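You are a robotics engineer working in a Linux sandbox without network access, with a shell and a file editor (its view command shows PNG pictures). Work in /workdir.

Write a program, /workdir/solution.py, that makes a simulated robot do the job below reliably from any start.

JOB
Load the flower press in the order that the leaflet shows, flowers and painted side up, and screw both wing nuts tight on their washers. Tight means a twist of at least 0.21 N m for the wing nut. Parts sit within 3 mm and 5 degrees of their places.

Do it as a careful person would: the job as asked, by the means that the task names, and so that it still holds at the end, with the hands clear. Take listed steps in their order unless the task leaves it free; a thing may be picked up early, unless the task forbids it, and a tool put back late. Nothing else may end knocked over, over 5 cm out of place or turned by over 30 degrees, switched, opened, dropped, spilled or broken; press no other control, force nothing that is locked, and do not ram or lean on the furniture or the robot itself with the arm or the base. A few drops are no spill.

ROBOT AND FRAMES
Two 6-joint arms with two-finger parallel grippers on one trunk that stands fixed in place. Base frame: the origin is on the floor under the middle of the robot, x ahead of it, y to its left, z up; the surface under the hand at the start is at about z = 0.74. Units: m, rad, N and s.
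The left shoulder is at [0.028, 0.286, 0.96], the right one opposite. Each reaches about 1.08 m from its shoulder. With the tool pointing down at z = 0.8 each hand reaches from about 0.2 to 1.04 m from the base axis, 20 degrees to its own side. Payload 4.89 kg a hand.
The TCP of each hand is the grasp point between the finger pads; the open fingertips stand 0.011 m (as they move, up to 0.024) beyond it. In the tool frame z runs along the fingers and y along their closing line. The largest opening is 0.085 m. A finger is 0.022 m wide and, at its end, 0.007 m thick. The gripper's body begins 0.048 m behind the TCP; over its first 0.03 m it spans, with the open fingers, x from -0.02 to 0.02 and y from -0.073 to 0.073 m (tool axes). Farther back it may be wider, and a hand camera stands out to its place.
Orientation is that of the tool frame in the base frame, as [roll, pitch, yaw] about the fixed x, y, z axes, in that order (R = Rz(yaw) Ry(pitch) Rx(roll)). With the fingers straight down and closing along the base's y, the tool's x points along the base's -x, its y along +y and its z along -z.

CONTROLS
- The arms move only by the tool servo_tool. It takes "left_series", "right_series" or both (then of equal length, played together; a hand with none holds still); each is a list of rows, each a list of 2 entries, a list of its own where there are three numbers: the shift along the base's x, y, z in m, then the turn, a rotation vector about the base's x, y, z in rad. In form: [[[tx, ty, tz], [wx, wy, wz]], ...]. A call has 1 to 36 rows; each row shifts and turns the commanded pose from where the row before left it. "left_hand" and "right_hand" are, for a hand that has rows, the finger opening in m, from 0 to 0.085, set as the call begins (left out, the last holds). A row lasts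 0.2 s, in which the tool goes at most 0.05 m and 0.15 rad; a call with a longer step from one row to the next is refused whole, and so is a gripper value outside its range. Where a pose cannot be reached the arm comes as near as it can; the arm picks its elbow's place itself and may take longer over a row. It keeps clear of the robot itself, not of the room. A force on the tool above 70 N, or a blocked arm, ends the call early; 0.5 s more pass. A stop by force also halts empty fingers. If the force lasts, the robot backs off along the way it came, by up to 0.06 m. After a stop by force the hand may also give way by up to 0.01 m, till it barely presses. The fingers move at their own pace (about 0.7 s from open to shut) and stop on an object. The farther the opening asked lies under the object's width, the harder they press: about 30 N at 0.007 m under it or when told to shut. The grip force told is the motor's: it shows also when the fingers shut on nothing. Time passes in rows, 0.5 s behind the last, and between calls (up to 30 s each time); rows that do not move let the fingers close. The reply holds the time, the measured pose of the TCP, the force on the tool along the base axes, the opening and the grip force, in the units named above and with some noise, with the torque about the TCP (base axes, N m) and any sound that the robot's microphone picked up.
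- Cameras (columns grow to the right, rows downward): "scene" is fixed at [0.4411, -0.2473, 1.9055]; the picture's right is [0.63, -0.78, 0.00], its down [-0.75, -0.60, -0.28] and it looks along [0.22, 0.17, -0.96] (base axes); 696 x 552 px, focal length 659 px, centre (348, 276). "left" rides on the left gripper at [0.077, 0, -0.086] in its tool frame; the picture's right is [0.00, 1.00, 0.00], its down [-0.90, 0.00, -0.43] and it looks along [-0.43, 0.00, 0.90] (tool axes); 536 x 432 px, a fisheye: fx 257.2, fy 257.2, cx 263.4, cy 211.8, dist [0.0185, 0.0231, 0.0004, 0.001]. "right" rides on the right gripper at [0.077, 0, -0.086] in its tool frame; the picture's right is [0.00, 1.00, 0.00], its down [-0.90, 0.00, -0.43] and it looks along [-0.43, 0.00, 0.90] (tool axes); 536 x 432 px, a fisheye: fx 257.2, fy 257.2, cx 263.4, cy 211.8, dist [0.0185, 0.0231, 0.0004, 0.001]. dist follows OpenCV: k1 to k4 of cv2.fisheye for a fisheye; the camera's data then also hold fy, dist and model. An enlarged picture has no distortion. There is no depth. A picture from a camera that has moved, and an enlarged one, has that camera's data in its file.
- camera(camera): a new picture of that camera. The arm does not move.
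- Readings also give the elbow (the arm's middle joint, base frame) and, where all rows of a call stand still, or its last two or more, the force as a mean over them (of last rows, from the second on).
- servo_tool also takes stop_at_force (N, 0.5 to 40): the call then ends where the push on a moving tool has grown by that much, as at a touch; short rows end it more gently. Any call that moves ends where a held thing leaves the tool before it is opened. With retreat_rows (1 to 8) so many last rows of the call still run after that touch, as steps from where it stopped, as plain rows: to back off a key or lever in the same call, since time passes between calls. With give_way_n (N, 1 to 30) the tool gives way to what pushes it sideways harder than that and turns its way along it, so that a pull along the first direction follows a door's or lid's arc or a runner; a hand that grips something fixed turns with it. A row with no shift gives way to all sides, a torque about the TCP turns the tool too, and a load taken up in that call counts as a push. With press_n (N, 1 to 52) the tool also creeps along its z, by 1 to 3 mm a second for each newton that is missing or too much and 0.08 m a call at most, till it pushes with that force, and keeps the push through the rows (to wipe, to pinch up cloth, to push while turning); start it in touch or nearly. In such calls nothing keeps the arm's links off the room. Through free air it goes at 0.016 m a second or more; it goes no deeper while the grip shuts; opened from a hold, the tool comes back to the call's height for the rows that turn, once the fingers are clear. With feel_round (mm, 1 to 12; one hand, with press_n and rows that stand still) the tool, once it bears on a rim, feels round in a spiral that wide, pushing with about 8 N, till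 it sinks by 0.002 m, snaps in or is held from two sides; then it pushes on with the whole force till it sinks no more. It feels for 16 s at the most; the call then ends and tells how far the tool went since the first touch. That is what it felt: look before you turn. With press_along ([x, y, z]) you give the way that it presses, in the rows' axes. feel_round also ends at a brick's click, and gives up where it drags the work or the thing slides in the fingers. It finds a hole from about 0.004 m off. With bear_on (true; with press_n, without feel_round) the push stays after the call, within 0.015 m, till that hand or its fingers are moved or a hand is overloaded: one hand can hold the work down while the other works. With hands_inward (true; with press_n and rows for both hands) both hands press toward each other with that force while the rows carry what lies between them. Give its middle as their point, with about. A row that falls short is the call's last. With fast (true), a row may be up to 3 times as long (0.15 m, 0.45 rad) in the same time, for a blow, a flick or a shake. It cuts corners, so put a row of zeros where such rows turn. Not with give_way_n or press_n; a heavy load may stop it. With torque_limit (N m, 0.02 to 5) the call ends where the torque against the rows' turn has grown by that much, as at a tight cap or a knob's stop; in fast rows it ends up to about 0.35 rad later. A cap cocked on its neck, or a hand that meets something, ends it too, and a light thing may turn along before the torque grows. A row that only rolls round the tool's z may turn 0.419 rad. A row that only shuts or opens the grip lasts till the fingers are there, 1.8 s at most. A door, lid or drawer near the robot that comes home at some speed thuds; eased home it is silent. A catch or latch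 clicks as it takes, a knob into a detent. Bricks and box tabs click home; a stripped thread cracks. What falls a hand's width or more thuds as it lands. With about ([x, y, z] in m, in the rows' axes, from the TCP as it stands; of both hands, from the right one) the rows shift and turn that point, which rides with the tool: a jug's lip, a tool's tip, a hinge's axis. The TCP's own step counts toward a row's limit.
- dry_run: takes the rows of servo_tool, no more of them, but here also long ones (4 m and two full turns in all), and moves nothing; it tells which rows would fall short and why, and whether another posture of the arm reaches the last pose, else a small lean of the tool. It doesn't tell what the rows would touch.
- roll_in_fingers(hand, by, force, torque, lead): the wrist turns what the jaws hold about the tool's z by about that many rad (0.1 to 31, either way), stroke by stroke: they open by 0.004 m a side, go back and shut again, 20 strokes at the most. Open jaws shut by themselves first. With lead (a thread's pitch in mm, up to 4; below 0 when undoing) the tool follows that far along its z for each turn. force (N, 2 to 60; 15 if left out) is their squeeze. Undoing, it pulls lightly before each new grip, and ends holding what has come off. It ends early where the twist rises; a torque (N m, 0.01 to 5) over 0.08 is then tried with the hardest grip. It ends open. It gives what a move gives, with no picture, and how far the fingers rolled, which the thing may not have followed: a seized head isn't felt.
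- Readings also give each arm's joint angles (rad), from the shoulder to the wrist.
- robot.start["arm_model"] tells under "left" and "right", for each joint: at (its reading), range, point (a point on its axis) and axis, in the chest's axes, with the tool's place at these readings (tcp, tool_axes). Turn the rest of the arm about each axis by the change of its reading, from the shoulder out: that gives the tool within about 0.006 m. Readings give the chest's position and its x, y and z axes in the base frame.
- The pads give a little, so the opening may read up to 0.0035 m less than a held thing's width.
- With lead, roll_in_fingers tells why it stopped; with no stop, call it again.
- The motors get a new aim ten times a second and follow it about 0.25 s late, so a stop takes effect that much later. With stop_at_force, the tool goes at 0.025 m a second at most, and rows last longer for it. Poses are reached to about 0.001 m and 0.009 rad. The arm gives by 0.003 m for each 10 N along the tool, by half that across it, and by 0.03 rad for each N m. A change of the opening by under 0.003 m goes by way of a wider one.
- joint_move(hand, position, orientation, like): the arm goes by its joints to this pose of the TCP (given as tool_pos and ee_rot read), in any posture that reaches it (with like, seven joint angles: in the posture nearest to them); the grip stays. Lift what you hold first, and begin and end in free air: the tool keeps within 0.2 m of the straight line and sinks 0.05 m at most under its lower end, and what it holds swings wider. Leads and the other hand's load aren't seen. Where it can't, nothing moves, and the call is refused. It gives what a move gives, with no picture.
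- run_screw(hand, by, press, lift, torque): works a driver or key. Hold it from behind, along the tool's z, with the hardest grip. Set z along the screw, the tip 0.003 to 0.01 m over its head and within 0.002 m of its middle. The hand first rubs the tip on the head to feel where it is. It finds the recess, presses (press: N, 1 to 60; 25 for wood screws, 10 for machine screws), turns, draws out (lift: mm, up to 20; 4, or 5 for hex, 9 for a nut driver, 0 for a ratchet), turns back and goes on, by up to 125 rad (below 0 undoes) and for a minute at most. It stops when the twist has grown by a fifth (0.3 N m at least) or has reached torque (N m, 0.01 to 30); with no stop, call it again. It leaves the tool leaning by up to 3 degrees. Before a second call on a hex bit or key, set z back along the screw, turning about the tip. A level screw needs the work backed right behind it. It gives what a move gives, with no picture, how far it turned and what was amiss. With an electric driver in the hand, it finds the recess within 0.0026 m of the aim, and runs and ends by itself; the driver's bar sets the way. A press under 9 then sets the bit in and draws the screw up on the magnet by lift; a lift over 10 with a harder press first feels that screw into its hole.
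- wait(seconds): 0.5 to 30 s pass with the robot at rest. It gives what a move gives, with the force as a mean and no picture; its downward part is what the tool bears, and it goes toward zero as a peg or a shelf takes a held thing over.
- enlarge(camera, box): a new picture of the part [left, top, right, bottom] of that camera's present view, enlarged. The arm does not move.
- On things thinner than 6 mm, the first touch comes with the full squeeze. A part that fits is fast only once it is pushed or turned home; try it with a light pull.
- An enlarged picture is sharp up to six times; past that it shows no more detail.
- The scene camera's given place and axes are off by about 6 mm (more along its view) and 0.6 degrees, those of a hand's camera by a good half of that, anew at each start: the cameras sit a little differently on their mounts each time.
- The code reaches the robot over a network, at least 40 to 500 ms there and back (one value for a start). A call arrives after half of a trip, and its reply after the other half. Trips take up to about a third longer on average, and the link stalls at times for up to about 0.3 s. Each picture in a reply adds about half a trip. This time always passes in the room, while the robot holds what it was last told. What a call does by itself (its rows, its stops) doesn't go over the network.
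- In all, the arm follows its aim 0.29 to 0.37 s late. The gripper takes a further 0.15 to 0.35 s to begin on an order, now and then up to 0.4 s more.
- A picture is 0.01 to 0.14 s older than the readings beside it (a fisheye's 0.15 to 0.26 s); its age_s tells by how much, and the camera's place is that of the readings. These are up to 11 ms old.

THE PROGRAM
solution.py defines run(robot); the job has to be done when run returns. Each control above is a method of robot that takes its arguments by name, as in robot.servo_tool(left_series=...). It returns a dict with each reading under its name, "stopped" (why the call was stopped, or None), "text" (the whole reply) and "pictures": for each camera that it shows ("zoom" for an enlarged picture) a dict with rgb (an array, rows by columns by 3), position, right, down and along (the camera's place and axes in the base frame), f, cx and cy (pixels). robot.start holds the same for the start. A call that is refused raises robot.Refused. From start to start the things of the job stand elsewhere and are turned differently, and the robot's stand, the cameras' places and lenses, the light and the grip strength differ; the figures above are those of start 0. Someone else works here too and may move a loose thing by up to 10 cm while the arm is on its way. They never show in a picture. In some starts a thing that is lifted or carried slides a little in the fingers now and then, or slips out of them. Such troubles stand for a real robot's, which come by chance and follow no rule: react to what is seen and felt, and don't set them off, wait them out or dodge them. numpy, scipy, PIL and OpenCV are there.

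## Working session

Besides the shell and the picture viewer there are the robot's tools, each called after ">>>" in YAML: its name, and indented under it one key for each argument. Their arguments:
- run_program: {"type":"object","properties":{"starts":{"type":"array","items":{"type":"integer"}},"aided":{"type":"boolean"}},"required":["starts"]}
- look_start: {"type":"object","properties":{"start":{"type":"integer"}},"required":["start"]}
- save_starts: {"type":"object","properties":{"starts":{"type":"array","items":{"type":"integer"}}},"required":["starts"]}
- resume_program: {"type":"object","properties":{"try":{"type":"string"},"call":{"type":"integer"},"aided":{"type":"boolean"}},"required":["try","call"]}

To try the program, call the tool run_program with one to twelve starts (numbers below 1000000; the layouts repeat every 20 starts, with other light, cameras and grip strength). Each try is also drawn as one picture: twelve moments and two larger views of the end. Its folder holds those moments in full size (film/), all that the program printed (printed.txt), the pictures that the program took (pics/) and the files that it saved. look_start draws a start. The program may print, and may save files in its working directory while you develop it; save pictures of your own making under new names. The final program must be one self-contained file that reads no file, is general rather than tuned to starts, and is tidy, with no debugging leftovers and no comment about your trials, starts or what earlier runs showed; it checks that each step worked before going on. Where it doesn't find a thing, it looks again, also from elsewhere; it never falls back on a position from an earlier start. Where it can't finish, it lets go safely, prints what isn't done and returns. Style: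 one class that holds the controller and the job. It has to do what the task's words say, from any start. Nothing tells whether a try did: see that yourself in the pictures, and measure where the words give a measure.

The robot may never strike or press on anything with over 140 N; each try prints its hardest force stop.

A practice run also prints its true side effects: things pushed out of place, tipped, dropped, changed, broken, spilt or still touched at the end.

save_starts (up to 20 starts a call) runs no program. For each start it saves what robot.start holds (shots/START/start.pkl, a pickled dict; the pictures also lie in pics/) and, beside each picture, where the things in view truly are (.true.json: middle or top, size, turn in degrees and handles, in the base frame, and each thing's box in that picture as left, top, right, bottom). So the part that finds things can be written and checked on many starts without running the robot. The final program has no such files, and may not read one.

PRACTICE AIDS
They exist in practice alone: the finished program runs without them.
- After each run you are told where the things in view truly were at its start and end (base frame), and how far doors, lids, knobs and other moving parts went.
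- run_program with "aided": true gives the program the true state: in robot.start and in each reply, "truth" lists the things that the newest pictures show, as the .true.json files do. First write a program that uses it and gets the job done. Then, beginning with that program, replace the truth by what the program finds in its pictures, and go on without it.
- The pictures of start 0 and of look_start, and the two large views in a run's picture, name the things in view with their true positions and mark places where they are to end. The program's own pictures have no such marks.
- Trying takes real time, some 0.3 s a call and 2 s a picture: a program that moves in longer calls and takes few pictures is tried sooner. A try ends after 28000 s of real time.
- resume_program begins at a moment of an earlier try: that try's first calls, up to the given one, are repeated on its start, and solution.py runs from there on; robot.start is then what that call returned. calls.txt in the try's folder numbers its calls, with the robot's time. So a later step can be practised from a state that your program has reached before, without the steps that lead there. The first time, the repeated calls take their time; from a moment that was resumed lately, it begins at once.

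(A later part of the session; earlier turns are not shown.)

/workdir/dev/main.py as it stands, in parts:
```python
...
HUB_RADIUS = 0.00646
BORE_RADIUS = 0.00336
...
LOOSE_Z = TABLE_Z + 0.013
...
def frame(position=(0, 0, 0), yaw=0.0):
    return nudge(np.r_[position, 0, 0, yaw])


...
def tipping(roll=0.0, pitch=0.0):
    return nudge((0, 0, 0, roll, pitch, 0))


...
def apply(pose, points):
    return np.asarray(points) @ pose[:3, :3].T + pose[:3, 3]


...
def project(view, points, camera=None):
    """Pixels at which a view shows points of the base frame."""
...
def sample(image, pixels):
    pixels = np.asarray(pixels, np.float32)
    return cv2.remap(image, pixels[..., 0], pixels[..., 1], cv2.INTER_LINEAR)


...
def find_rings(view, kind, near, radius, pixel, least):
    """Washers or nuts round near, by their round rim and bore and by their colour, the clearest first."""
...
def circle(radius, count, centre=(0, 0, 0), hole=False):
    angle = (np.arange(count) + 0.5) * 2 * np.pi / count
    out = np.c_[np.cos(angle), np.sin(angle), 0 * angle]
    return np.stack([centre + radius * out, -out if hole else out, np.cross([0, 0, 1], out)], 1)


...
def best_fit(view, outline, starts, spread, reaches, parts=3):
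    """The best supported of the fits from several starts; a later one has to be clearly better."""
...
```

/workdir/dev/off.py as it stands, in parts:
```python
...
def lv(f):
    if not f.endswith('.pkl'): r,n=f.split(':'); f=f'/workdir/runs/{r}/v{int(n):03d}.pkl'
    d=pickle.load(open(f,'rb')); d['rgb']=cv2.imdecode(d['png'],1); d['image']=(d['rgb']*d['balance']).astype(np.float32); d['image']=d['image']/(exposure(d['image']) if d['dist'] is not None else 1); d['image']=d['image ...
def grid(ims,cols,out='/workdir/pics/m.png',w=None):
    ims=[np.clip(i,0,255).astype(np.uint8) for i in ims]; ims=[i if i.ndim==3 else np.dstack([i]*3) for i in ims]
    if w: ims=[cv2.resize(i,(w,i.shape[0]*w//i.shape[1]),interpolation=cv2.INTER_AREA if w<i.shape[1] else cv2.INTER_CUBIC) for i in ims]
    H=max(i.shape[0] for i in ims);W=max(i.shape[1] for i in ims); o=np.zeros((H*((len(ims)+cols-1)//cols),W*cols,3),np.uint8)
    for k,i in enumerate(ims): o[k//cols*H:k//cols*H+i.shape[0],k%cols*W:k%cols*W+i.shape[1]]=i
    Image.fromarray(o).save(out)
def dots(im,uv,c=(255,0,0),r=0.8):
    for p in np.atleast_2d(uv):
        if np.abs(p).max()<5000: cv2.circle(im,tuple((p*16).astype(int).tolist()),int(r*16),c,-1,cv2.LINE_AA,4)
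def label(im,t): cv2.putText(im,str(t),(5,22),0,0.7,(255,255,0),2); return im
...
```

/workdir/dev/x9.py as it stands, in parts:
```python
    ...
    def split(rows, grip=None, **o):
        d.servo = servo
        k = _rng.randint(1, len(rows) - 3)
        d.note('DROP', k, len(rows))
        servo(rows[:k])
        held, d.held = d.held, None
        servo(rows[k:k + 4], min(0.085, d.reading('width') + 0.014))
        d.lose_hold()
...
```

>>> run_program:
  starts: [60,61,62,63,64,65,66,67,68,69,70,71]
  aided: true

```text
start 60: the program ran to its end; ended at 199 s after 127 calls; force stops 0; side effects: none; picture: runs/021_start60/film.png
truly, at the start (base frame, m): flower press base middle [0.777, -0.057, 0.77], turned 37.0 degrees; corrugated spacer middle [0.726, 0.104, 0.764], turned -3.0 degrees; flower blotter middle [0.73, 0.182, 0.763], turned -3.0 degrees; pink blotter middle [0.719, -0.217, 0.763], turned -2.0 degrees; corrugated spacer middle [0.716, -0.295, 0.764], turned -2.0 degrees; flower blotter middle [0.709, -0.451, 0.763], turned -2.0 degrees; pink blotter middle [0.739, 0.338, 0.763], turned -3.0 degrees; corrugated spacer middle [0.735, 0.26, 0.764], turned -3.0 degrees; press top board middle [0.713, -0.373, 0.767], turned -2.0 degrees; washer middle [0.609, 0.128, 0.762], turned -93.0 degrees; washer middle [0.6, -0.229, 0.762], turned -92.0 degrees; wing nut middle [0.741, 0.455, 0.749], turned -106.0 degrees; wing nut middle [0.768, -0.568, 0.749], turned -155.0 degrees; spacer tray middle [0.692, -0.333, 0.753], turned -92.0 degrees; blotter tray middle [0.711, 0.222, 0.753], turned -93.0 degrees
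truly, at the end (base frame, m): flower press base middle [0.777, -0.057, 0.77], turned 37.0 degrees; corrugated spacer middle [0.726, 0.104, 0.764], turned -3.0 degrees; flower blotter middle [0.73, 0.182, 0.763], turned -3.0 degrees; pink blotter middle [0.719, -0.217, 0.763], turned -2.0 degrees; corrugated spacer middle [0.716, -0.295, 0.764], turned -2.0 degrees; flower blotter middle [0.709, -0.451, 0.763], turned -2.0 degrees; pink blotter middle [0.739, 0.338, 0.763], turned -3.0 degrees; corrugated spacer middle [0.735, 0.26, 0.764], turned -3.0 degrees; press top board middle [0.713, -0.373, 0.767], turned -2.0 degrees; washer middle [0.669, 0.004, 0.741], turned -85.0 degrees; washer middle [0.645, -0.189, 0.765], turned -90.0 degrees; wing nut middle [0.748, 0.401, 0.749], turned -111.0 degrees; wing nut middle [0.751, -0.441, 0.773], turned -153.0 degrees; spacer tray middle [0.692, -0.333, 0.753], turned -92.0 degrees; blotter tray middle [0.711, 0.222, 0.753], turned -93.0 degrees; flower press leaflet middle [1.0, -0.016, 0.873], turned -88.0 degrees

start 61: the program ran to its end; ended at 212 s after 121 calls; force stops 0; side effects: none; picture: runs/021_start61/film.png
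truly, at the start (base frame, m): flower press base middle [0.622, -0.094, 0.77], turned 161.0 degrees; corrugated spacer middle [0.655, 0.136, 0.764], turned 20.0 degrees; flower blotter middle [0.628, 0.21, 0.763], turned 20.0 degrees; pink blotter middle [0.661, -0.268, 0.763], turned -15.0 degrees; corrugated spacer middle [0.641, -0.343, 0.764], turned -15.0 degrees; flower blotter middle [0.601, -0.494, 0.763], turned -15.0 degrees; pink blotter middle [0.575, 0.356, 0.763], turned 20.0 degrees; corrugated spacer middle [0.601, 0.283, 0.764], turned 20.0 degrees; press top board middle [0.621, -0.419, 0.766], turned -15.0 degrees; washer middle [0.538, 0.112, 0.762], turned -70.0 degrees; washer middle [0.543, -0.254, 0.762], turned -105.0 degrees; wing nut middle [0.484, 0.238, 0.757], turned 89.0 degrees; wing nut middle [0.481, -0.444, 0.757], turned 147.0 degrees; spacer tray middle [0.61, -0.375, 0.753], turned -105.0 degrees; blotter tray middle [0.594, 0.239, 0.753], turned -70.0 degrees; flower press leaflet middle [0.909, -0.164, 0.873], turned -84.0 degrees
truly, at the end (base frame, m): flower press base middle [0.622, -0.094, 0.77], turned 161.0 degrees; corrugated spacer middle [0.655, 0.136, 0.764], turned 20.0 degrees; flower blotter middle [0.628, 0.21, 0.763], turned 20.0 degrees; pink blotter middle [0.661, -0.268, 0.763], turned -15.0 degrees; corrugated spacer middle [0.641, -0.343, 0.764], turned -15.0 degrees; flower blotter middle [0.601, -0.494, 0.763], turned -15.0 degrees; pink blotter middle [0.575, 0.356, 0.763], turned 20.0 degrees; corrugated spacer middle [0.601, 0.283, 0.764], turned 20.0 degrees; press top board middle [0.621, -0.419, 0.766], turned -15.0 degrees; washer middle [0.549, 0.094, 0.749], turned -54.0 degrees; washer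 middle [0.555, -0.267, 0.749], turned -157.0 degrees; wing nut middle [0.476, 0.238, 0.757], turned 89.0 degrees; wing nut middle [0.548, -0.125, 0.749], turned 138.0 degrees; spacer tray middle [0.61, -0.375, 0.753], turned -105.0 degrees; blotter tray middle [0.594, 0.239, 0.753], turned -70.0 degrees; flower press leaflet middle [0.909, -0.164, 0.873], turned -84.0 degrees

start 62: the program ran to its end; ended at 173 s after 116 calls; force stops 0; side effects: none; picture: runs/021_start62/film.png
truly, at the start (base frame, m): flower press base middle [0.606, -0.1, 0.77], turned -168.0 degrees; corrugated spacer middle [0.654, 0.082, 0.764], turned -8.0 degrees; flower blotter middle [0.665, 0.159, 0.763], turned -8.0 degrees; pink blotter middle [0.674, -0.305, 0.763], turned -1.0 degrees; corrugated spacer middle [0.673, -0.383, 0.764], turned -1.0 degrees; flower blotter middle [0.671, -0.539, 0.763], turned -1.0 degrees; pink blotter middle [0.687, 0.313, 0.763], turned -8.0 degrees; corrugated spacer middle [0.676, 0.236, 0.764], turned -8.0 degrees; press top board middle [0.672, -0.461, 0.767], turned -1.0 degrees; washer middle [0.54, 0.115, 0.762], turned -98.0 degrees; washer middle [0.556, -0.32, 0.762], turned -91.0 degrees; wing nut middle [0.456, -0.016, 0.749], turned -22.0 degrees; wing nut middle [0.739, -0.221, 0.749], turned -142.0 degrees; blotter tray middle [0.649, 0.201, 0.753], turned -98.0 degrees; spacer tray middle [0.651, -0.422, 0.753], turned -91.0 degrees
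truly, at the end (base frame, m): flower press base middle [0.606, -0.1, 0.77], turned -168.0 degrees; corrugated spacer middle [0.654, 0.082, 0.764], turned -8.0 degrees; flower blotter middle [0.665, 0.159, 0.763], turned -8.0 degrees; pink blotter middle [0.674, -0.305, 0.763], turned -1.0 degrees; corrugated spacer middle [0.673, -0.383, 0.764], turned -1.0 degrees; flower blotter middle [0.671, -0.539, 0.763], turned -1.0 degrees; pink blotter middle [0.687, 0.313, 0.763], turned -8.0 degrees; corrugated spacer middle [0.676, 0.236, 0.764], turned -8.0 degrees; press top board middle [0.672, -0.461, 0.767], turned -1.0 degrees; washer middle [0.583, 0.049, 0.757], turned -116.0 degrees; washer middle [0.538, -0.133, 0.758], turned -81.0 degrees; wing nut middle [0.456, -0.016, 0.749], turned -22.0 degrees; wing nut middle [0.596, -0.145, 0.766], turned -159.0 degrees; spacer tray middle [0.651, -0.422, 0.753], turned -91.0 degrees; flower press leaflet middle [0.931, -0.153, 0.873], turned -97.0 degrees; blotter tray middle [0.649, 0.2, 0.753], turned -98.0 degrees

start 63: the program ran to its end; ended at 227 s after 147 calls; force stops 0; side effects: none; picture: runs/021_start63/film.png
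truly, at the start (base frame, m): flower press base middle [0.71, -0.023, 0.77], turned 156.0 degrees; corrugated spacer middle [0.672, 0.15, 0.764], turned 7.0 degrees; flower blotter middle [0.662, 0.228, 0.763], turned 7.0 degrees; pink blotter middle [0.71, -0.253, 0.763], turned -19.0 degrees; corrugated spacer middle [0.685, -0.326, 0.764], turned -19.0 degrees; flower blotter middle [0.635, -0.474, 0.763], turned -19.0 degrees; pink blotter middle [0.643, 0.382, 0.763], turned 7.0 degrees; corrugated spacer middle [0.653, 0.305, 0.764], turned 7.0 degrees; press top board middle [0.66, -0.4, 0.767], turned -19.0 degrees; washer middle [0.553, 0.153, 0.762], turned -83.0 degrees; washer middle [0.593, -0.231, 0.762], turned -109.0 degrees; wing nut middle [0.543, -0.093, 0.749], turned -100.0 degrees; wing nut middle [0.515, 0.05, 0.749], turned -170.0 degrees; blotter tray middle [0.636, 0.264, 0.753], turned -83.0 degrees; spacer tray middle [0.652, -0.356, 0.753], turned -109.0 degrees
truly, at the end (base frame, m): flower press base middle [0.71, -0.023, 0.77], turned 156.0 degrees; corrugated spacer middle [0.672, 0.15, 0.764], turned 7.0 degrees; flower blotter middle [0.662, 0.228, 0.763], turned 7.0 degrees; pink blotter middle [0.71, -0.253, 0.763], turned -19.0 degrees; corrugated spacer middle [0.685, -0.327, 0.764], turned -19.0 degrees; flower blotter middle [0.635, -0.475, 0.763], turned -19.0 degrees; pink blotter middle [0.643, 0.382, 0.763], turned 7.0 degrees; corrugated spacer middle [0.653, 0.305, 0.764], turned 7.0 degrees; press top board middle [0.66, -0.401, 0.767], turned -19.0 degrees; washer middle [0.749, -0.025, 0.758], turned -76.0 degrees; washer middle [0.612, -0.142, 0.741], turned -121.0 degrees; wing nut middle [0.57, -0.043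, 0.749], turned -131.0 degrees; wing nut middle [0.634, 0.005, 0.766], turned 131.0 degrees; spacer tray middle [0.652, -0.357, 0.753], turned -109.0 degrees; flower press leaflet middle [0.959, -0.136, 0.873], turned -89.0 degrees; blotter tray middle [0.636, 0.264, 0.753], turned -83.0 degrees

start 64: the program ran to its end; ended at 169 s after 117 calls; force stops 0; side effects: none; picture: runs/021_start64/film.png
truly, at the start (base frame, m): flower press base middle [0.658, 0.087, 0.77], turned 165.0 degrees; corrugated spacer middle [0.664, 0.235, 0.764], turned -7.0 degrees; flower blotter middle [0.674, 0.313, 0.763], turned -7.0 degrees; pink blotter middle [0.632, -0.092, 0.763], turned 17.0 degrees; corrugated spacer middle [0.655, -0.166, 0.764], turned 17.0 degrees; flower blotter middle [0.702, -0.315, 0.763], turned 17.0 degrees; pink blotter middle [0.693, 0.468, 0.763], turned -7.0 degrees; corrugated spacer middle [0.683, 0.39, 0.764], turned -7.0 degrees; press top board middle [0.679, -0.24, 0.767], turned 17.0 degrees; washer middle [0.549, 0.266, 0.762], turned -97.0 degrees; washer middle [0.524, -0.143, 0.762], turned -73.0 degrees; wing nut middle [0.542, 0.305, 0.757], turned 143.0 degrees; wing nut middle [0.566, -0.268, 0.757], turned -37.0 degrees; spacer tray middle [0.646, -0.21, 0.753], turned -73.0 degrees; blotter tray middle [0.657, 0.354, 0.753], turned -97.0 degrees
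truly, at the end (base frame, m): flower press base middle [0.658, 0.087, 0.77], turned 165.0 degrees; corrugated spacer middle [0.664, 0.235, 0.764], turned -7.0 degrees; flower blotter middle [0.674, 0.313, 0.763], turned -7.0 degrees; pink blotter middle [0.637, -0.105, 0.762], turned 17.0 degrees; corrugated spacer middle [0.655, -0.166, 0.764], turned 17.0 degrees; flower blotter middle [0.702, -0.315, 0.763], turned 17.0 degrees; pink blotter middle [0.693, 0.468, 0.763], turned -7.0 degrees; corrugated spacer middle [0.683, 0.39, 0.764], turned -7.0 degrees; press top board middle [0.679, -0.24, 0.767], turned 17.0 degrees; washer middle [0.549, 0.266, 0.762], turned -113.0 degrees; washer middle [0.685, 0.018, 0.741], turned -92.0 degrees; wing nut middle [0.542, 0.305, 0.757], turned 144.0 degrees; wing nut middle [0.639, -0.137, 0.753], turned 8.0 degrees; spacer tray middle [0.646, -0.21, 0.753], turned -73.0 degrees; blotter tray middle [0.657, 0.354, 0.753], turned -97.0 degrees; flower press leaflet middle [0.969, 0.156, 0.873], turned -88.0 degrees

start 65: the program ran to its end; ended at 313 s after 222 calls; force stops 0; side effects: none; picture: runs/021_start65/film.png
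truly, at the start (base frame, m): flower press base middle [0.575, -0.084, 0.77], turned -174.0 degrees; corrugated spacer middle [0.627, 0.167, 0.764], turned -3.0 degrees; flower blotter middle [0.632, 0.245, 0.763], turned -3.0 degrees; pink blotter middle [0.655, -0.245, 0.763], turned -10.0 degrees; corrugated spacer middle [0.641, -0.321, 0.764], turned -10.0 degrees; flower blotter middle [0.614, -0.475, 0.763], turned -10.0 degrees; pink blotter middle [0.641, 0.4, 0.763], turned -3.0 degrees; corrugated spacer middle [0.636, 0.323, 0.764], turned -3.0 degrees; press top board middle [0.627, -0.398, 0.767], turned -10.0 degrees; washer middle [0.51, 0.191, 0.762], turned -93.0 degrees; washer middle [0.536, -0.24, 0.762], turned -100.0 degrees; wing nut middle [0.424, 0.202, 0.749], turned 117.0 degrees; wing nut middle [0.423, -0.277, 0.749], turned 111.0 degrees; spacer tray middle [0.613, -0.356, 0.753], turned -100.0 degrees; blotter tray middle [0.612, 0.285, 0.753], turned -93.0 degrees; flower press leaflet middle [0.909, 0.028, 0.873], turned -95.0 degrees
truly, at the end (base frame, m): flower press base middle [0.575, -0.084, 0.77], turned -174.0 degrees; corrugated spacer middle [0.627, 0.167, 0.764], turned -3.0 degrees; flower blotter middle [0.632, 0.245, 0.763], turned -3.0 degrees; pink blotter middle [0.655, -0.245, 0.763], turned -10.0 degrees; corrugated spacer middle [0.641, -0.321, 0.764], turned -10.0 degrees; flower blotter middle [0.614, -0.475, 0.763], turned -10.0 degrees; pink blotter middle [0.641, 0.4, 0.763], turned -3.0 degrees; corrugated spacer middle [0.636, 0.323, 0.764], turned -3.0 degrees; press top board middle [0.627, -0.398, 0.766], turned -10.0 degrees; washer middle [0.508, 0.049, 0.741], turned -102.0 degrees; washer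 middle [0.63, -0.097, 0.758], turned -130.0 degrees; wing nut middle [0.443, 0.177, 0.749], turned 119.0 degrees; wing nut middle [0.545, -0.158, 0.745], turned 159.0 degrees; spacer tray middle [0.613, -0.356, 0.753], turned -100.0 degrees; flower press leaflet middle [0.909, 0.028, 0.873], turned -95.0 degrees; blotter tray middle [0.612, 0.285, 0.753], turned -93.0 degrees

start 66: the program ran to its end; ended at 162 s after 119 calls; force stops 0; side effects: none; picture: runs/021_start66/film.png
truly, at the start (base frame, m): flower press base middle [0.761, -0.079, 0.77], turned 165.0 degrees; corrugated spacer middle [0.741, 0.128, 0.764], turned 9.0 degrees; flower blotter middle [0.729, 0.205, 0.763], turned 9.0 degrees; pink blotter middle [0.749, -0.263, 0.763], turned -6.0 degrees; corrugated spacer middle [0.741, -0.34, 0.764], turned -6.0 degrees; flower blotter middle [0.726, -0.496, 0.763], turned -6.0 degrees; pink blotter middle [0.704, 0.359, 0.763], turned 9.0 degrees; corrugated spacer middle [0.716, 0.282, 0.764], turned 9.0 degrees; press top board middle [0.734, -0.418, 0.767], turned -6.0 degrees; washer middle [0.622, 0.126, 0.762], turned -81.0 degrees; washer middle [0.63, -0.268, 0.762], turned -96.0 degrees; wing nut middle [0.563, -0.009, 0.749], turned 157.0 degrees; wing nut middle [0.564, -0.141, 0.749], turned -29.0 degrees; spacer tray middle [0.716, -0.377, 0.753], turned -96.0 degrees; blotter tray middle [0.701, 0.24, 0.753], turned -81.0 degrees
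truly, at the end (base frame, m): flower press base middle [0.761, -0.079, 0.77], turned 165.0 degrees; corrugated spacer middle [0.741, 0.128, 0.764], turned 9.0 degrees; flower blotter middle [0.729, 0.205, 0.763], turned 9.0 degrees; pink blotter middle [0.749, -0.263, 0.763], turned -6.0 degrees; corrugated spacer middle [0.741, -0.34, 0.764], turned -6.0 degrees; flower blotter middle [0.726, -0.496, 0.763], turned -6.0 degrees; pink blotter middle [0.704, 0.359, 0.763], turned 9.0 degrees; corrugated spacer middle [0.716, 0.282, 0.764], turned 9.0 degrees; press top board middle [0.734, -0.418, 0.767], turned -6.0 degrees; washer middle [0.652, 0.092, 0.749], turned -55.0 degrees; washer middle [0.745, -0.166, 0.741], turned -121.0 degrees; wing nut middle [0.563, -0.008, 0.749], turned 158.0 degrees; wing nut middle [0.58, -0.136, 0.749], turned -28.0 degrees; spacer tray middle [0.716, -0.377, 0.753], turned -96.0 degrees; flower press leaflet middle [1.001, -0.016, 0.873], turned -97.0 degrees; blotter tray middle [0.701, 0.24, 0.753], turned -81.0 degrees

start 67: the program ran to its end; ended at 146 s after 100 calls; force stops 0; side effects: none; picture: runs/021_start67/film.png
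truly, at the start (base frame, m): flower press base middle [0.651, 0.041, 0.77], turned 36.0 degrees; corrugated spacer middle [0.642, 0.217, 0.764], turned -1.0 degrees; flower blotter middle [0.644, 0.295, 0.763], turned -1.0 degrees; pink blotter middle [0.661, -0.221, 0.763], turned 2.0 degrees; corrugated spacer middle [0.663, -0.299, 0.764], turned 2.0 degrees; flower blotter middle [0.667, -0.455, 0.763], turned 2.0 degrees; pink blotter middle [0.647, 0.451, 0.763], turned -1.0 degrees; corrugated spacer middle [0.646, 0.373, 0.764], turned -1.0 degrees; press top board middle [0.665, -0.377, 0.767], turned 2.0 degrees; washer middle [0.525, 0.236, 0.762], turned -91.0 degrees; washer middle [0.543, -0.241, 0.762], turned -88.0 degrees; wing nut middle [0.442, 0.333, 0.749], turned 151.0 degrees; wing nut middle [0.456, -0.027, 0.749], turned 137.0 degrees; blotter tray middle [0.623, 0.334, 0.753], turned -91.0 degrees; spacer tray middle [0.642, -0.338, 0.753], turned -88.0 degrees; flower press leaflet middle [0.897, 0.075, 0.873], turned -91.0 degrees
truly, at the end (base frame, m): flower press base middle [0.651, 0.041, 0.77], turned 36.0 degrees; corrugated spacer middle [0.642, 0.217, 0.764], turned -1.0 degrees; flower blotter middle [0.644, 0.295, 0.763], turned -1.0 degrees; pink blotter middle [0.661, -0.221, 0.763], turned 1.0 degrees; corrugated spacer middle [0.663, -0.299, 0.764], turned 1.0 degrees; flower blotter middle [0.667, -0.455, 0.763], turned 1.0 degrees; pink blotter middle [0.647, 0.451, 0.763], turned -1.0 degrees; corrugated spacer middle [0.646, 0.373, 0.764], turned -1.0 degrees; press top board middle [0.665, -0.377, 0.767], turned 1.0 degrees; washer middle [0.626, 0.149, 0.741], turned -75.0 degrees; washer middle [0.55, -0.225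, 0.749], turned -82.0 degrees; wing nut middle [0.442, 0.333, 0.749], turned 151.0 degrees; wing nut middle [0.456, -0.026, 0.749], turned 137.0 degrees; spacer tray middle [0.642, -0.338, 0.753], turned -89.0 degrees; blotter tray middle [0.623, 0.334, 0.753], turned -91.0 degrees

start 68: the program ran to its end; ended at 155 s after 104 calls; force stops 0; side effects: none; picture: runs/021_start68/film.png
truly, at the start (base frame, m): flower press base middle [0.763, 0.028, 0.77], turned -71.0 degrees; corrugated spacer middle [0.734, 0.211, 0.764], turned -5.0 degrees; flower blotter middle [0.741, 0.289, 0.763], turned -5.0 degrees; pink blotter middle [0.709, -0.14, 0.763], turned 2.0 degrees; corrugated spacer middle [0.711, -0.218, 0.764], turned 2.0 degrees; flower blotter middle [0.715, -0.374, 0.763], turned 2.0 degrees; pink blotter middle [0.754, 0.444, 0.763], turned -5.0 degrees; corrugated spacer middle [0.747, 0.367, 0.764], turned -5.0 degrees; press top board middle [0.713, -0.296, 0.766], turned 2.0 degrees; washer middle [0.618, 0.238, 0.762], turned -95.0 degrees; washer middle [0.591, -0.16, 0.762], turned -88.0 degrees; wing nut middle [0.655, -0.055, 0.749], turned -156.0 degrees; wing nut middle [0.552, -0.204, 0.749], turned 60.0 degrees; spacer tray middle [0.69, -0.257, 0.753], turned -88.0 degrees; blotter tray middle [0.722, 0.329, 0.753], turned -95.0 degrees
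truly, at the end (base frame, m): flower press base middle [0.763, 0.028, 0.77], turned -71.0 degrees; corrugated spacer middle [0.734, 0.211, 0.764], turned -5.0 degrees; flower blotter middle [0.741, 0.289, 0.763], turned -5.0 degrees; pink blotter middle [0.709, -0.14, 0.763], turned 2.0 degrees; corrugated spacer middle [0.711, -0.218, 0.764], turned 2.0 degrees; flower blotter middle [0.715, -0.374, 0.763], turned 2.0 degrees; pink blotter middle [0.754, 0.444, 0.763], turned -5.0 degrees; corrugated spacer middle [0.747, 0.367, 0.764], turned -5.0 degrees; press top board middle [0.713, -0.296, 0.766], turned 2.0 degrees; washer middle [0.682, 0.163, 0.741], turned -148.0 degrees; washer middle [0.604, -0.096, 0.748], turned 7.0 degrees; wing nut middle [0.745, -0.042, 0.766], turned 139.0 degrees; wing nut middle [0.552, -0.204, 0.749], turned 60.0 degrees; spacer tray middle [0.69, -0.257, 0.753], turned -88.0 degrees; blotter tray middle [0.722, 0.329, 0.753], turned -95.0 degrees

start 69: the program ran to its end; ended at 200 s after 109 calls; force stops 0; side effects: none; picture: runs/021_start69/film.png
truly, at the start (base frame, m): flower press base middle [0.622, -0.058, 0.77], turned -171.0 degrees; corrugated spacer middle [0.607, 0.086, 0.764], turned -7.0 degrees; flower blotter middle [0.616, 0.163, 0.763], turned -7.0 degrees; pink blotter middle [0.601, -0.263, 0.763], turned 12.0 degrees; corrugated spacer middle [0.618, -0.339, 0.764], turned 12.0 degrees; flower blotter middle [0.651, -0.491, 0.763], turned 12.0 degrees; pink blotter middle [0.633, 0.318, 0.763], turned -7.0 degrees; corrugated spacer middle [0.624, 0.24, 0.764], turned -7.0 degrees; press top board middle [0.635, -0.415, 0.767], turned 12.0 degrees; washer middle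 [0.491, 0.116, 0.762], turned -97.0 degrees; washer middle [0.49, -0.305, 0.762], turned -78.0 degrees; wing nut middle [0.708, 0.406, 0.749], turned 23.0 degrees; wing nut middle [0.681, -0.152, 0.749], turned -168.0 degrees; blotter tray middle [0.598, 0.204, 0.753], turned -97.0 degrees; spacer tray middle [0.605, -0.382, 0.753], turned -78.0 degrees; flower press leaflet middle [0.891, 0.019, 0.873], turned -87.0 degrees
truly, at the end (base frame, m): flower press base middle [0.622, -0.058, 0.77], turned -171.0 degrees; corrugated spacer middle [0.607, 0.086, 0.764], turned -7.0 degrees; flower blotter middle [0.616, 0.163, 0.763], turned -7.0 degrees; pink blotter middle [0.601, -0.263, 0.763], turned 12.0 degrees; corrugated spacer middle [0.618, -0.339, 0.764], turned 12.0 degrees; flower blotter middle [0.651, -0.491, 0.763], turned 12.0 degrees; pink blotter middle [0.633, 0.318, 0.763], turned -7.0 degrees; corrugated spacer middle [0.624, 0.24, 0.764], turned -7.0 degrees; press top board middle [0.635, -0.415, 0.767], turned 12.0 degrees; washer middle [0.531, 0.082, 0.767], turned -119.0 degrees; washer middle [0.555, -0.217, 0.741], turned -39.0 degrees; wing nut middle [0.707, 0.406, 0.749], turned 23.0 degrees; wing nut middle [0.681, -0.151, 0.749], turned -168.0 degrees; spacer tray middle [0.605, -0.382, 0.753], turned -78.0 degrees; blotter tray middle [0.598, 0.204, 0.753], turned -97.0 degrees; flower press leaflet middle [0.891, 0.019, 0.873], turned -87.0 degrees

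start 70: the program ran to its end; ended at 228 s after 140 calls; force stops 0; side effects: none; picture: runs/021_start70/film.png
truly, at the start (base frame, m): flower press base middle [0.573, -0.051, 0.77], turned -87.0 degrees; corrugated spacer middle [0.608, 0.132, 0.764], turned 8.0 degrees; flower blotter middle [0.597, 0.209, 0.763], turned 8.0 degrees; pink blotter middle [0.562, -0.213, 0.763], turned 1.0 degrees; corrugated spacer middle [0.563, -0.291, 0.764], turned 1.0 degrees; flower blotter middle [0.565, -0.447, 0.763], turned 1.0 degrees; pink blotter middle [0.574, 0.363, 0.763], turned 8.0 degrees; corrugated spacer middle [0.585, 0.286, 0.764], turned 8.0 degrees; press top board middle [0.564, -0.369, 0.767], turned 1.0 degrees; washer middle [0.489, 0.132, 0.762], turned -82.0 degrees; washer middle [0.444, -0.232, 0.762], turned -89.0 degrees; wing nut middle [0.469, -0.011, 0.749], turned -130.0 degrees; wing nut middle [0.609, -0.554, 0.749], turned 81.0 degrees; blotter tray middle [0.569, 0.245, 0.753], turned -82.0 degrees; spacer tray middle [0.541, -0.33, 0.753], turned -89.0 degrees; flower press leaflet middle [0.87, -0.01, 0.873], turned -101.0 degrees
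truly, at the end (base frame, m): flower press base middle [0.573, -0.051, 0.77], turned -87.0 degrees; corrugated spacer middle [0.608, 0.132, 0.764], turned 8.0 degrees; flower blotter middle [0.597, 0.209, 0.763], turned 8.0 degrees; pink blotter middle [0.562, -0.213, 0.763], turned 1.0 degrees; corrugated spacer middle [0.563, -0.291, 0.764], turned 1.0 degrees; flower blotter middle [0.565, -0.433, 0.763], turned 1.0 degrees; pink blotter middle [0.574, 0.363, 0.763], turned 8.0 degrees; corrugated spacer middle [0.585, 0.286, 0.764], turned 8.0 degrees; press top board middle [0.564, -0.369, 0.767], turned 1.0 degrees; washer middle [0.502, 0.114, 0.749], turned -68.0 degrees; washer middle [0.444, -0.232, 0.762], turned -87.0 degrees; wing nut middle [0.5, -0.003, 0.749], turned -174.0 degrees; wing nut middle [0.596, -0.406, 0.759], turned 65.0 degrees; spacer tray middle [0.541, -0.33, 0.753], turned -89.0 degrees; blotter tray middle [0.569, 0.245, 0.753], turned -82.0 degrees

start 71: the program ran to its end; ended at 246 s after 176 calls; force stops 0; side effects: none; picture: runs/021_start71/film.png
truly, at the start (base frame, m): flower press base middle [0.43, -0.117, 0.77], turned -79.0 degrees; corrugated spacer middle [0.61, 0.07, 0.764], turned 10.0 degrees; flower blotter middle [0.597, 0.147, 0.763], turned 10.0 degrees; pink blotter middle [0.549, -0.344, 0.763], turned 13.0 degrees; corrugated spacer middle [0.567, -0.42, 0.764], turned 13.0 degrees; flower blotter middle [0.601, -0.572, 0.763], turned 13.0 degrees; pink blotter middle [0.571, 0.301, 0.763], turned 10.0 degrees; corrugated spacer middle [0.584, 0.224, 0.764], turned 10.0 degrees; press top board middle [0.584, -0.496, 0.767], turned 13.0 degrees; washer middle [0.491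, 0.067, 0.762], turned -80.0 degrees; washer middle [0.438, -0.387, 0.762], turned -77.0 degrees; wing nut middle [0.658, -0.163, 0.749], turned 38.0 degrees; wing nut middle [0.632, -0.227, 0.749], turned -63.0 degrees; blotter tray middle [0.569, 0.182, 0.753], turned -80.0 degrees; flower press leaflet middle [0.847, -0.191, 0.873], turned -90.0 degrees; spacer tray middle [0.554, -0.463, 0.753], turned -77.0 degrees
truly, at the end (base frame, m): flower press base middle [0.43, -0.117, 0.77], turned -79.0 degrees; corrugated spacer middle [0.61, 0.07, 0.764], turned 10.0 degrees; flower blotter middle [0.597, 0.147, 0.763], turned 10.0 degrees; pink blotter middle [0.549, -0.344, 0.763], turned 13.0 degrees; corrugated spacer middle [0.567, -0.42, 0.764], turned 13.0 degrees; flower blotter middle [0.601, -0.572, 0.763], turned 13.0 degrees; pink blotter middle [0.571, 0.301, 0.763], turned 10.0 degrees; corrugated spacer middle [0.584, 0.224, 0.764], turned 10.0 degrees; press top board middle [0.584, -0.496, 0.767], turned 13.0 degrees; washer middle [0.424, -0.037, 0.758], turned -123.0 degrees; washer middle [0.437, -0.368, 0.749], turned -48.0 degrees; wing nut middle [0.559, -0.115, 0.745], turned 61.0 degrees; wing nut middle [0.471, -0.192, 0.766], turned -76.0 degrees; spacer tray middle [0.554, -0.463, 0.753], turned -77.0 degrees; blotter tray middle [0.569, 0.182, 0.753], turned -80.0 degrees
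```

```bash
cd /workdir
grep -hE "RESULT|SETBACK|Trace" runs/021_start*/log.txt | cut -c1-100 | sed 's/\[[0-9]* [0-9]*s //' | awk '{printf "%s | ", $0} NR%2==0{print ""}'; cd dev; python3 - <<'E'
from off import *
import re
ims=[]
for s in range(60,72):
    for l in open(f'/workdir/runs/021_start{s}/log.txt'):
        m=re.match(r'\[\d+ \d+s v(\d+)\] RESULT (wing nut|washer) (\[.*\]) (\S+) (\S+)',l)
        if m and float(m[5])>3:
            v=lv(f'021_start{s}:{m[1]}'); ims.append(label(cv2.resize(v['image'].clip(0,255).astype(np.uint8)[68:468,68:468],(250,250),interpolation=cv2.INTER_AREA),f'{s}:{m[1]} t{m[5]}'))
grid(ims,5)
E
```

```text
v24] RESULT wing nut [0.748, 0.401, 0.749] -111.0 0 | v32] RESULT wing nut [0.751, -0.441, 0.773] -153.0 0 | 
v40] RESULT washer [0.669, 0.004, 0.741] -85.0 0 | v48] RESULT washer [0.645, -0.189, 0.765] -90.0 0 | 
v24] RESULT wing nut [0.476, 0.238, 0.757] 89.0 0 | v32] RESULT wing nut [0.548, -0.125, 0.749] 138.0 0 | 
v40] RESULT washer [0.549, 0.094, 0.749] -54.0 0 | v48] RESULT washer [0.555, -0.267, 0.749] -157.0 180 | 
v20] RESULT lost wing nut | v28] RESULT wing nut [0.596, -0.145, 0.766] -159.0 0 | 
v36] RESULT washer [0.583, 0.049, 0.757] -116.0 0 | v44] RESULT washer [0.538, -0.133, 0.758] -81.0 0 | 
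v24] RESULT wing nut [0.634, 0.005, 0.766] 131.0 0 | v46] RESULT wing nut [0.57, -0.043, 0.749] -131.0 0 | 
v54] RESULT washer [0.749, -0.025, 0.758] -76.0 0 | v62] RESULT washer [0.612, -0.142, 0.741] -121.0 0 | 
v20] RESULT lost wing nut | v32] RESULT wing nut [0.639, -0.137, 0.753] 8.0 118 | 
v36] RESULT lost washer | v44] RESULT washer [0.685, 0.018, 0.741] -92.0 0 | 
v54] RESULT wing nut [0.443, 0.177, 0.749] 119.0 0 | v92] RESULT wing nut [0.545, -0.158, 0.745] 159.0 118 | 
v100] RESULT washer [0.508, 0.049, 0.741] -102.0 0 | v108] RESULT washer [0.63, -0.097, 0.758] -130.0 0 | 
v20] RESULT lost wing nut | v30] RESULT wing nut [0.58, -0.136, 0.749] -28.0 0 | 
v38] RESULT washer [0.652, 0.092, 0.749] -55.0 0 | v46] RESULT washer [0.745, -0.166, 0.741] -121.0 0 | 
v20] RESULT lost wing nut | v21] SETBACK stopped in row 12 (right hand): the arm was blocked (forearm on something outsi | 
v29] RESULT washer [0.626, 0.149, 0.741] -75.0 0 | v37] RESULT washer [0.55, -0.225, 0.749] -82.0 0 | 
v24] RESULT wing nut [0.745, -0.042, 0.766] 139.0 0 | v25] SETBACK stopped in row 12 (right hand): the arm was blocked (forearm on something outsi | 
v33] RESULT washer [0.682, 0.163, 0.741] -148.0 0 | v41] RESULT washer [0.604, -0.096, 0.748] 7.0 69 | 
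v20] RESULT lost wing nut | v24] RESULT lost wing nut | 
v32] RESULT washer [0.531, 0.082, 0.767] -119.0 0 | v40] RESULT washer [0.555, -0.217, 0.741] -39.0 0 | 
v24] RESULT wing nut [0.5, -0.003, 0.749] -174.0 0 | v32] RESULT wing nut [0.596, -0.406, 0.759] 65.0 35 | 
v40] RESULT washer [0.502, 0.114, 0.749] -68.0 0 | v56] RESULT lost washer | 
v33] RESULT wing nut [0.471, -0.192, 0.766] -76.0 0 | v43] RESULT wing nut [0.559, -0.115, 0.745] 61.0 118 | 
v51] RESULT washer [0.424, -0.037, 0.758] -123.0 0 | v77] RESULT washer [0.437, -0.368, 0.749] -48.0 0 | 
```

View /workdir/pics/m.png

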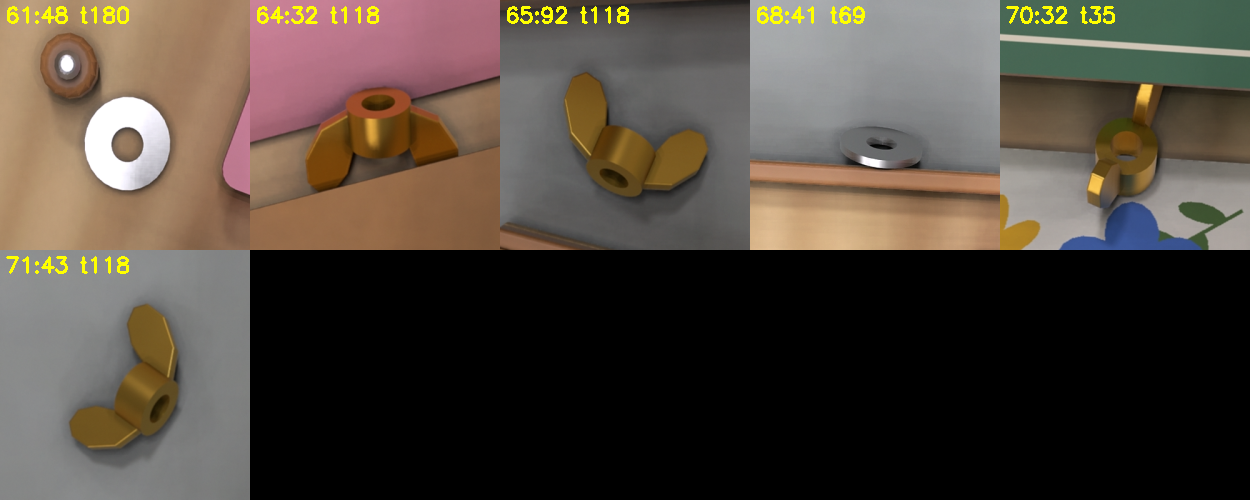

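```bash
cd /workdir; grep -B4 -m1 "blocked" runs/021_start67/log.txt | cut -c1-260; grep -B3 -m1 "blocked" runs/021_start68/log.txt | cut -c1-260; awk '/calibration left/{f=1} f' runs/021_start65/log.txt | grep -v settled | cut -c1-200 | head -24; cd dev; python3 - <<'E'
from off import *
ims=[]
for f in ('021_start67:21','021_start68:25'):
    v=lv(f); cam=v['camera'][:3,3]; near=np.array([cam[0]+0.03,cam[1],LOOSE_Z]); im=v['image'].clip(0,255).astype(np.uint8).copy()
    for p,s in islice(find_rings(v,'wing nut',near,0.36,0.001,0.3),5):
        x,y=project(v,p[:3,3]).astype(int); cv2.circle(im,(int(x),int(y)),13,(255,0,0),1); cv2.putText(im,'%.2f'%s,(int(x)+12,int(y)-8),0,0.45,(255,0,0),1)
    for yy in (-0.6,-0.65,-0.7): dots(im,project(v,np.array([(x,yy,0.74) for x in np.arange(0.4,0.9,0.02)])),(0,0,255))
    ims.append(label(im,f))
grid(ims,2)
E
```

```text
[43 66s v19] grip 0.0029 18.1 [0.2, -0.1, -0.3] [ 0.18  0.   25.77]
[43 66s v19] DROP 2 16
[49 73s v20] RESULT lost wing nut
[52 79s v21] wing nut [([0.669, -0.459, 0.753], 0.0, 1.0), ([0.634, -0.458, 0.753], 0.0, 0.81), ([0.466, -0.038, 0.753], 0.0, 0.71)]
[53 84s v21] stopped: stopped in row 12 (right hand): the arm was blocked (forearm on something outside); the co [0.6718, -0.4939, 0.8631]
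[42 64s v19] DROP 12 18
[54 80s v24] RESULT wing nut [0.745, -0.042, 0.766] 139.0 0
[57 87s v25] wing nut [([0.721, -0.376, 0.753], 0.0, 1.03), ([0.553, -0.206, 0.753], 0.0, 0.98), ([0.686, -0.375, 0.753], 0.0, 0.87)]
[58 90s v25] stopped: stopped in row 12 (right hand): the arm was blocked (forearm on something outside); the co [0.7213, -0.4431, 0.8546]
[34 47s v16] calibration left [ 0.85  3.28 -4.83 -4.34 -3.81  6.61 -0.93  0.96 -0.   -7.26] median miss 0.08772750870445128 0.9918831168831169
[36 50s v17] wing nut [([0.633, 0.244, 0.753], 0.0, 1.02), ([0.599, 0.247, 0.753], 0.0, 0.79), ([0.668, 0.241, 0.753], 0.0, 0.67)]
[38 54s v18] wing nut [([0.632, 0.246, 0.753], 0.0, 0.86)]
[39 54s v19] small wing nut [0.6319 0.2458 0.7747] 0.59 support 0.26
[41 58s v20] wing nut [([0.598, 0.249, 0.753], 0.0, 0.85), ([0.628, 0.256, 0.753], 0.0, 0.57)]
[42 58s v21] small wing nut [0.5987 0.2487 0.7908] 1.441 support 0.26
[44 62s v22] wing nut [([0.665, 0.243, 0.753], 0.0, 0.65), ([0.638, 0.237, 0.753], 0.0, 0.52)]
[45 62s v23] small wing nut [0.665  0.2429 0.783 ] -1.585 support 0.26
[48 68s v24] wing nut [([0.615, -0.48, 0.753], 0.0, 1.02), ([0.581, -0.472, 0.753], 0.0, 0.78), ([0.63, -0.404, 0.753], 0.0, 0.71)]
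[50 72s v25] wing nut [([0.614, -0.472, 0.753], 0.0, 0.89)]
[51 72s v26] small wing nut [ 0.6137 -0.4735  0.7747] 0.421 support 0.29
[53 74s v27] wing nut [([0.581, -0.465, 0.753], 0.0, 0.86), ([0.604, -0.475, 0.753], 0.0, 0.51)]
[54 74s v28] small wing nut [ 0.5802 -0.4669  0.7897] 1.455 support 0.28
[56 80s v29] wing nut [([0.627, -0.397, 0.753], 0.0, 0.79)]
[57 80s v30] small wing nut [ 0.6282 -0.398   0.7828] -0.403 support 0.28
[60 87s v31] wing nut [([0.63, 0.246, 0.753], 0.0, 0.99), ([0.596, 0.249, 0.753], 0.0, 0.77), ([0.665, 0.243, 0.753], 0.0, 0.61)]
[62 91s v32] wing nut [([0.632, 0.246, 0.753], 0.0, 0.86)]
[63 91s v33] small wing nut [0.6315 0.2463 0.7749] 0.604 support 0.26
[65 94s v34] wing nut [([0.598, 0.249, 0.753], 0.0, 0.85)]
[66 94s v35] small wing nut [0.5982 0.2489 0.7909] -1.624 support 0.26
[68 98s v36] wing nut [([0.665, 0.243, 0.753], 0.0, 0.65), ([0.637, 0.236, 0.753], 0.0, 0.64)]
[69 98s v37] small wing nut [0.6648 0.2434 0.7832] -1.614 support 0.26
[72 105s v38] wing nut [([0.611, -0.48, 0.753], 0.0, 1.0), ([0.577, -0.473, 0.753], 0.0, 0.72), ([0.624, -0.405, 0.753], 0.0, 0.67)]
[74 109s v39] wing nut [([0.614, -0.472, 0.753], 0.0, 0.9)]
```

View /workdir/pics/m.png

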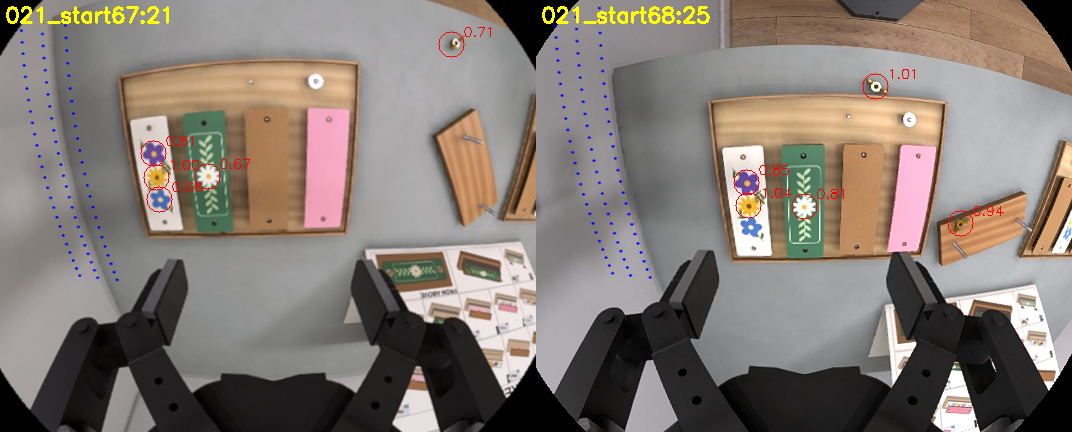

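```bash
cd /workdir/dev
cat > t27.py <<'E'
from off import *
from scipy.optimize import least_squares
ims=[]
for f,yaw0 in (('021_start65:92',159),('021_start71:43',61)):
    v=lv(f); t=[t for t in v['truth'] if t['name']=='wing nut' and t['tilt']>90][0]
    def foot(eye): return np.split(circle(HUB_RADIUS,48,(0,0,-0.008)),2)+[circle(BORE_RADIUS,24,(0,0,-0.008),hole=True)]
    starts=[frame(np.array(t['centre'])+(x,y,0),np.radians(yaw0))@tipping(s*2.06) for s in (1,-1) for x in (-0.001,0,0.001) for y in (-0.001,0,0.001)]
    p,s=best_fit(v,foot,starts,[0.002,0.002,0.002,0.01,0.01,0.01],(10,6,3,2)); print(p.round(4),s, t)
    side=np.sign(p[2,1])
    g=np.arange(-0.02,0.02,0.00007); X,Z=np.meshgrid(g,g[::-1][80:-100])
    pts=apply(p,np.stack([X,0*X+side*0.0014,Z],-1)); im=sample(v['image'],project(v,pts)); im=(im*1.5).clip(0,255).astype(np.uint8)
    for k in range(-20,21,2):
        c=(0,0,255) if k%10==0 else (120,120,255)
        x=int((k/1000+0.02)/0.00007); cv2.line(im,(x,0),(x,1000),c,1); y=int((Z[0,0]-k/1000)/0.00007); cv2.line(im,(0,y),(1000,y),c,1)
    ims.append(im)
grid(ims,2)
E
python3 t27.py
```

```text
[[-0.9307  0.1685  0.3246  0.5451]
 [ 0.3657  0.4389  0.8208 -0.1582]
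 [-0.0042  0.8826 -0.4701  0.7453]
 [ 0.      0.      0.      1.    ]] 0.9722222222222222 {'name': 'wing nut', 'centre': [0.545, -0.158, 0.745], 'size': [0.032, 0.013, 0.018], 'yaw': 159.0, 'tilt': 118, 'foot_top_z': [0.736, 0.755]}
[[ 0.4868  0.4142 -0.7691  0.5598]
 [ 0.8735 -0.2296  0.4292 -0.1146]
 [ 0.0012 -0.8808 -0.4736  0.7453]
 [ 0.      0.      0.      1.    ]] 0.9027777777777778 {'name': 'wing nut', 'centre': [0.559, -0.115, 0.745], 'size': [0.032, 0.013, 0.018], 'yaw': 61.0, 'tilt': 118, 'foot_top_z': [0.736, 0.755]}
```

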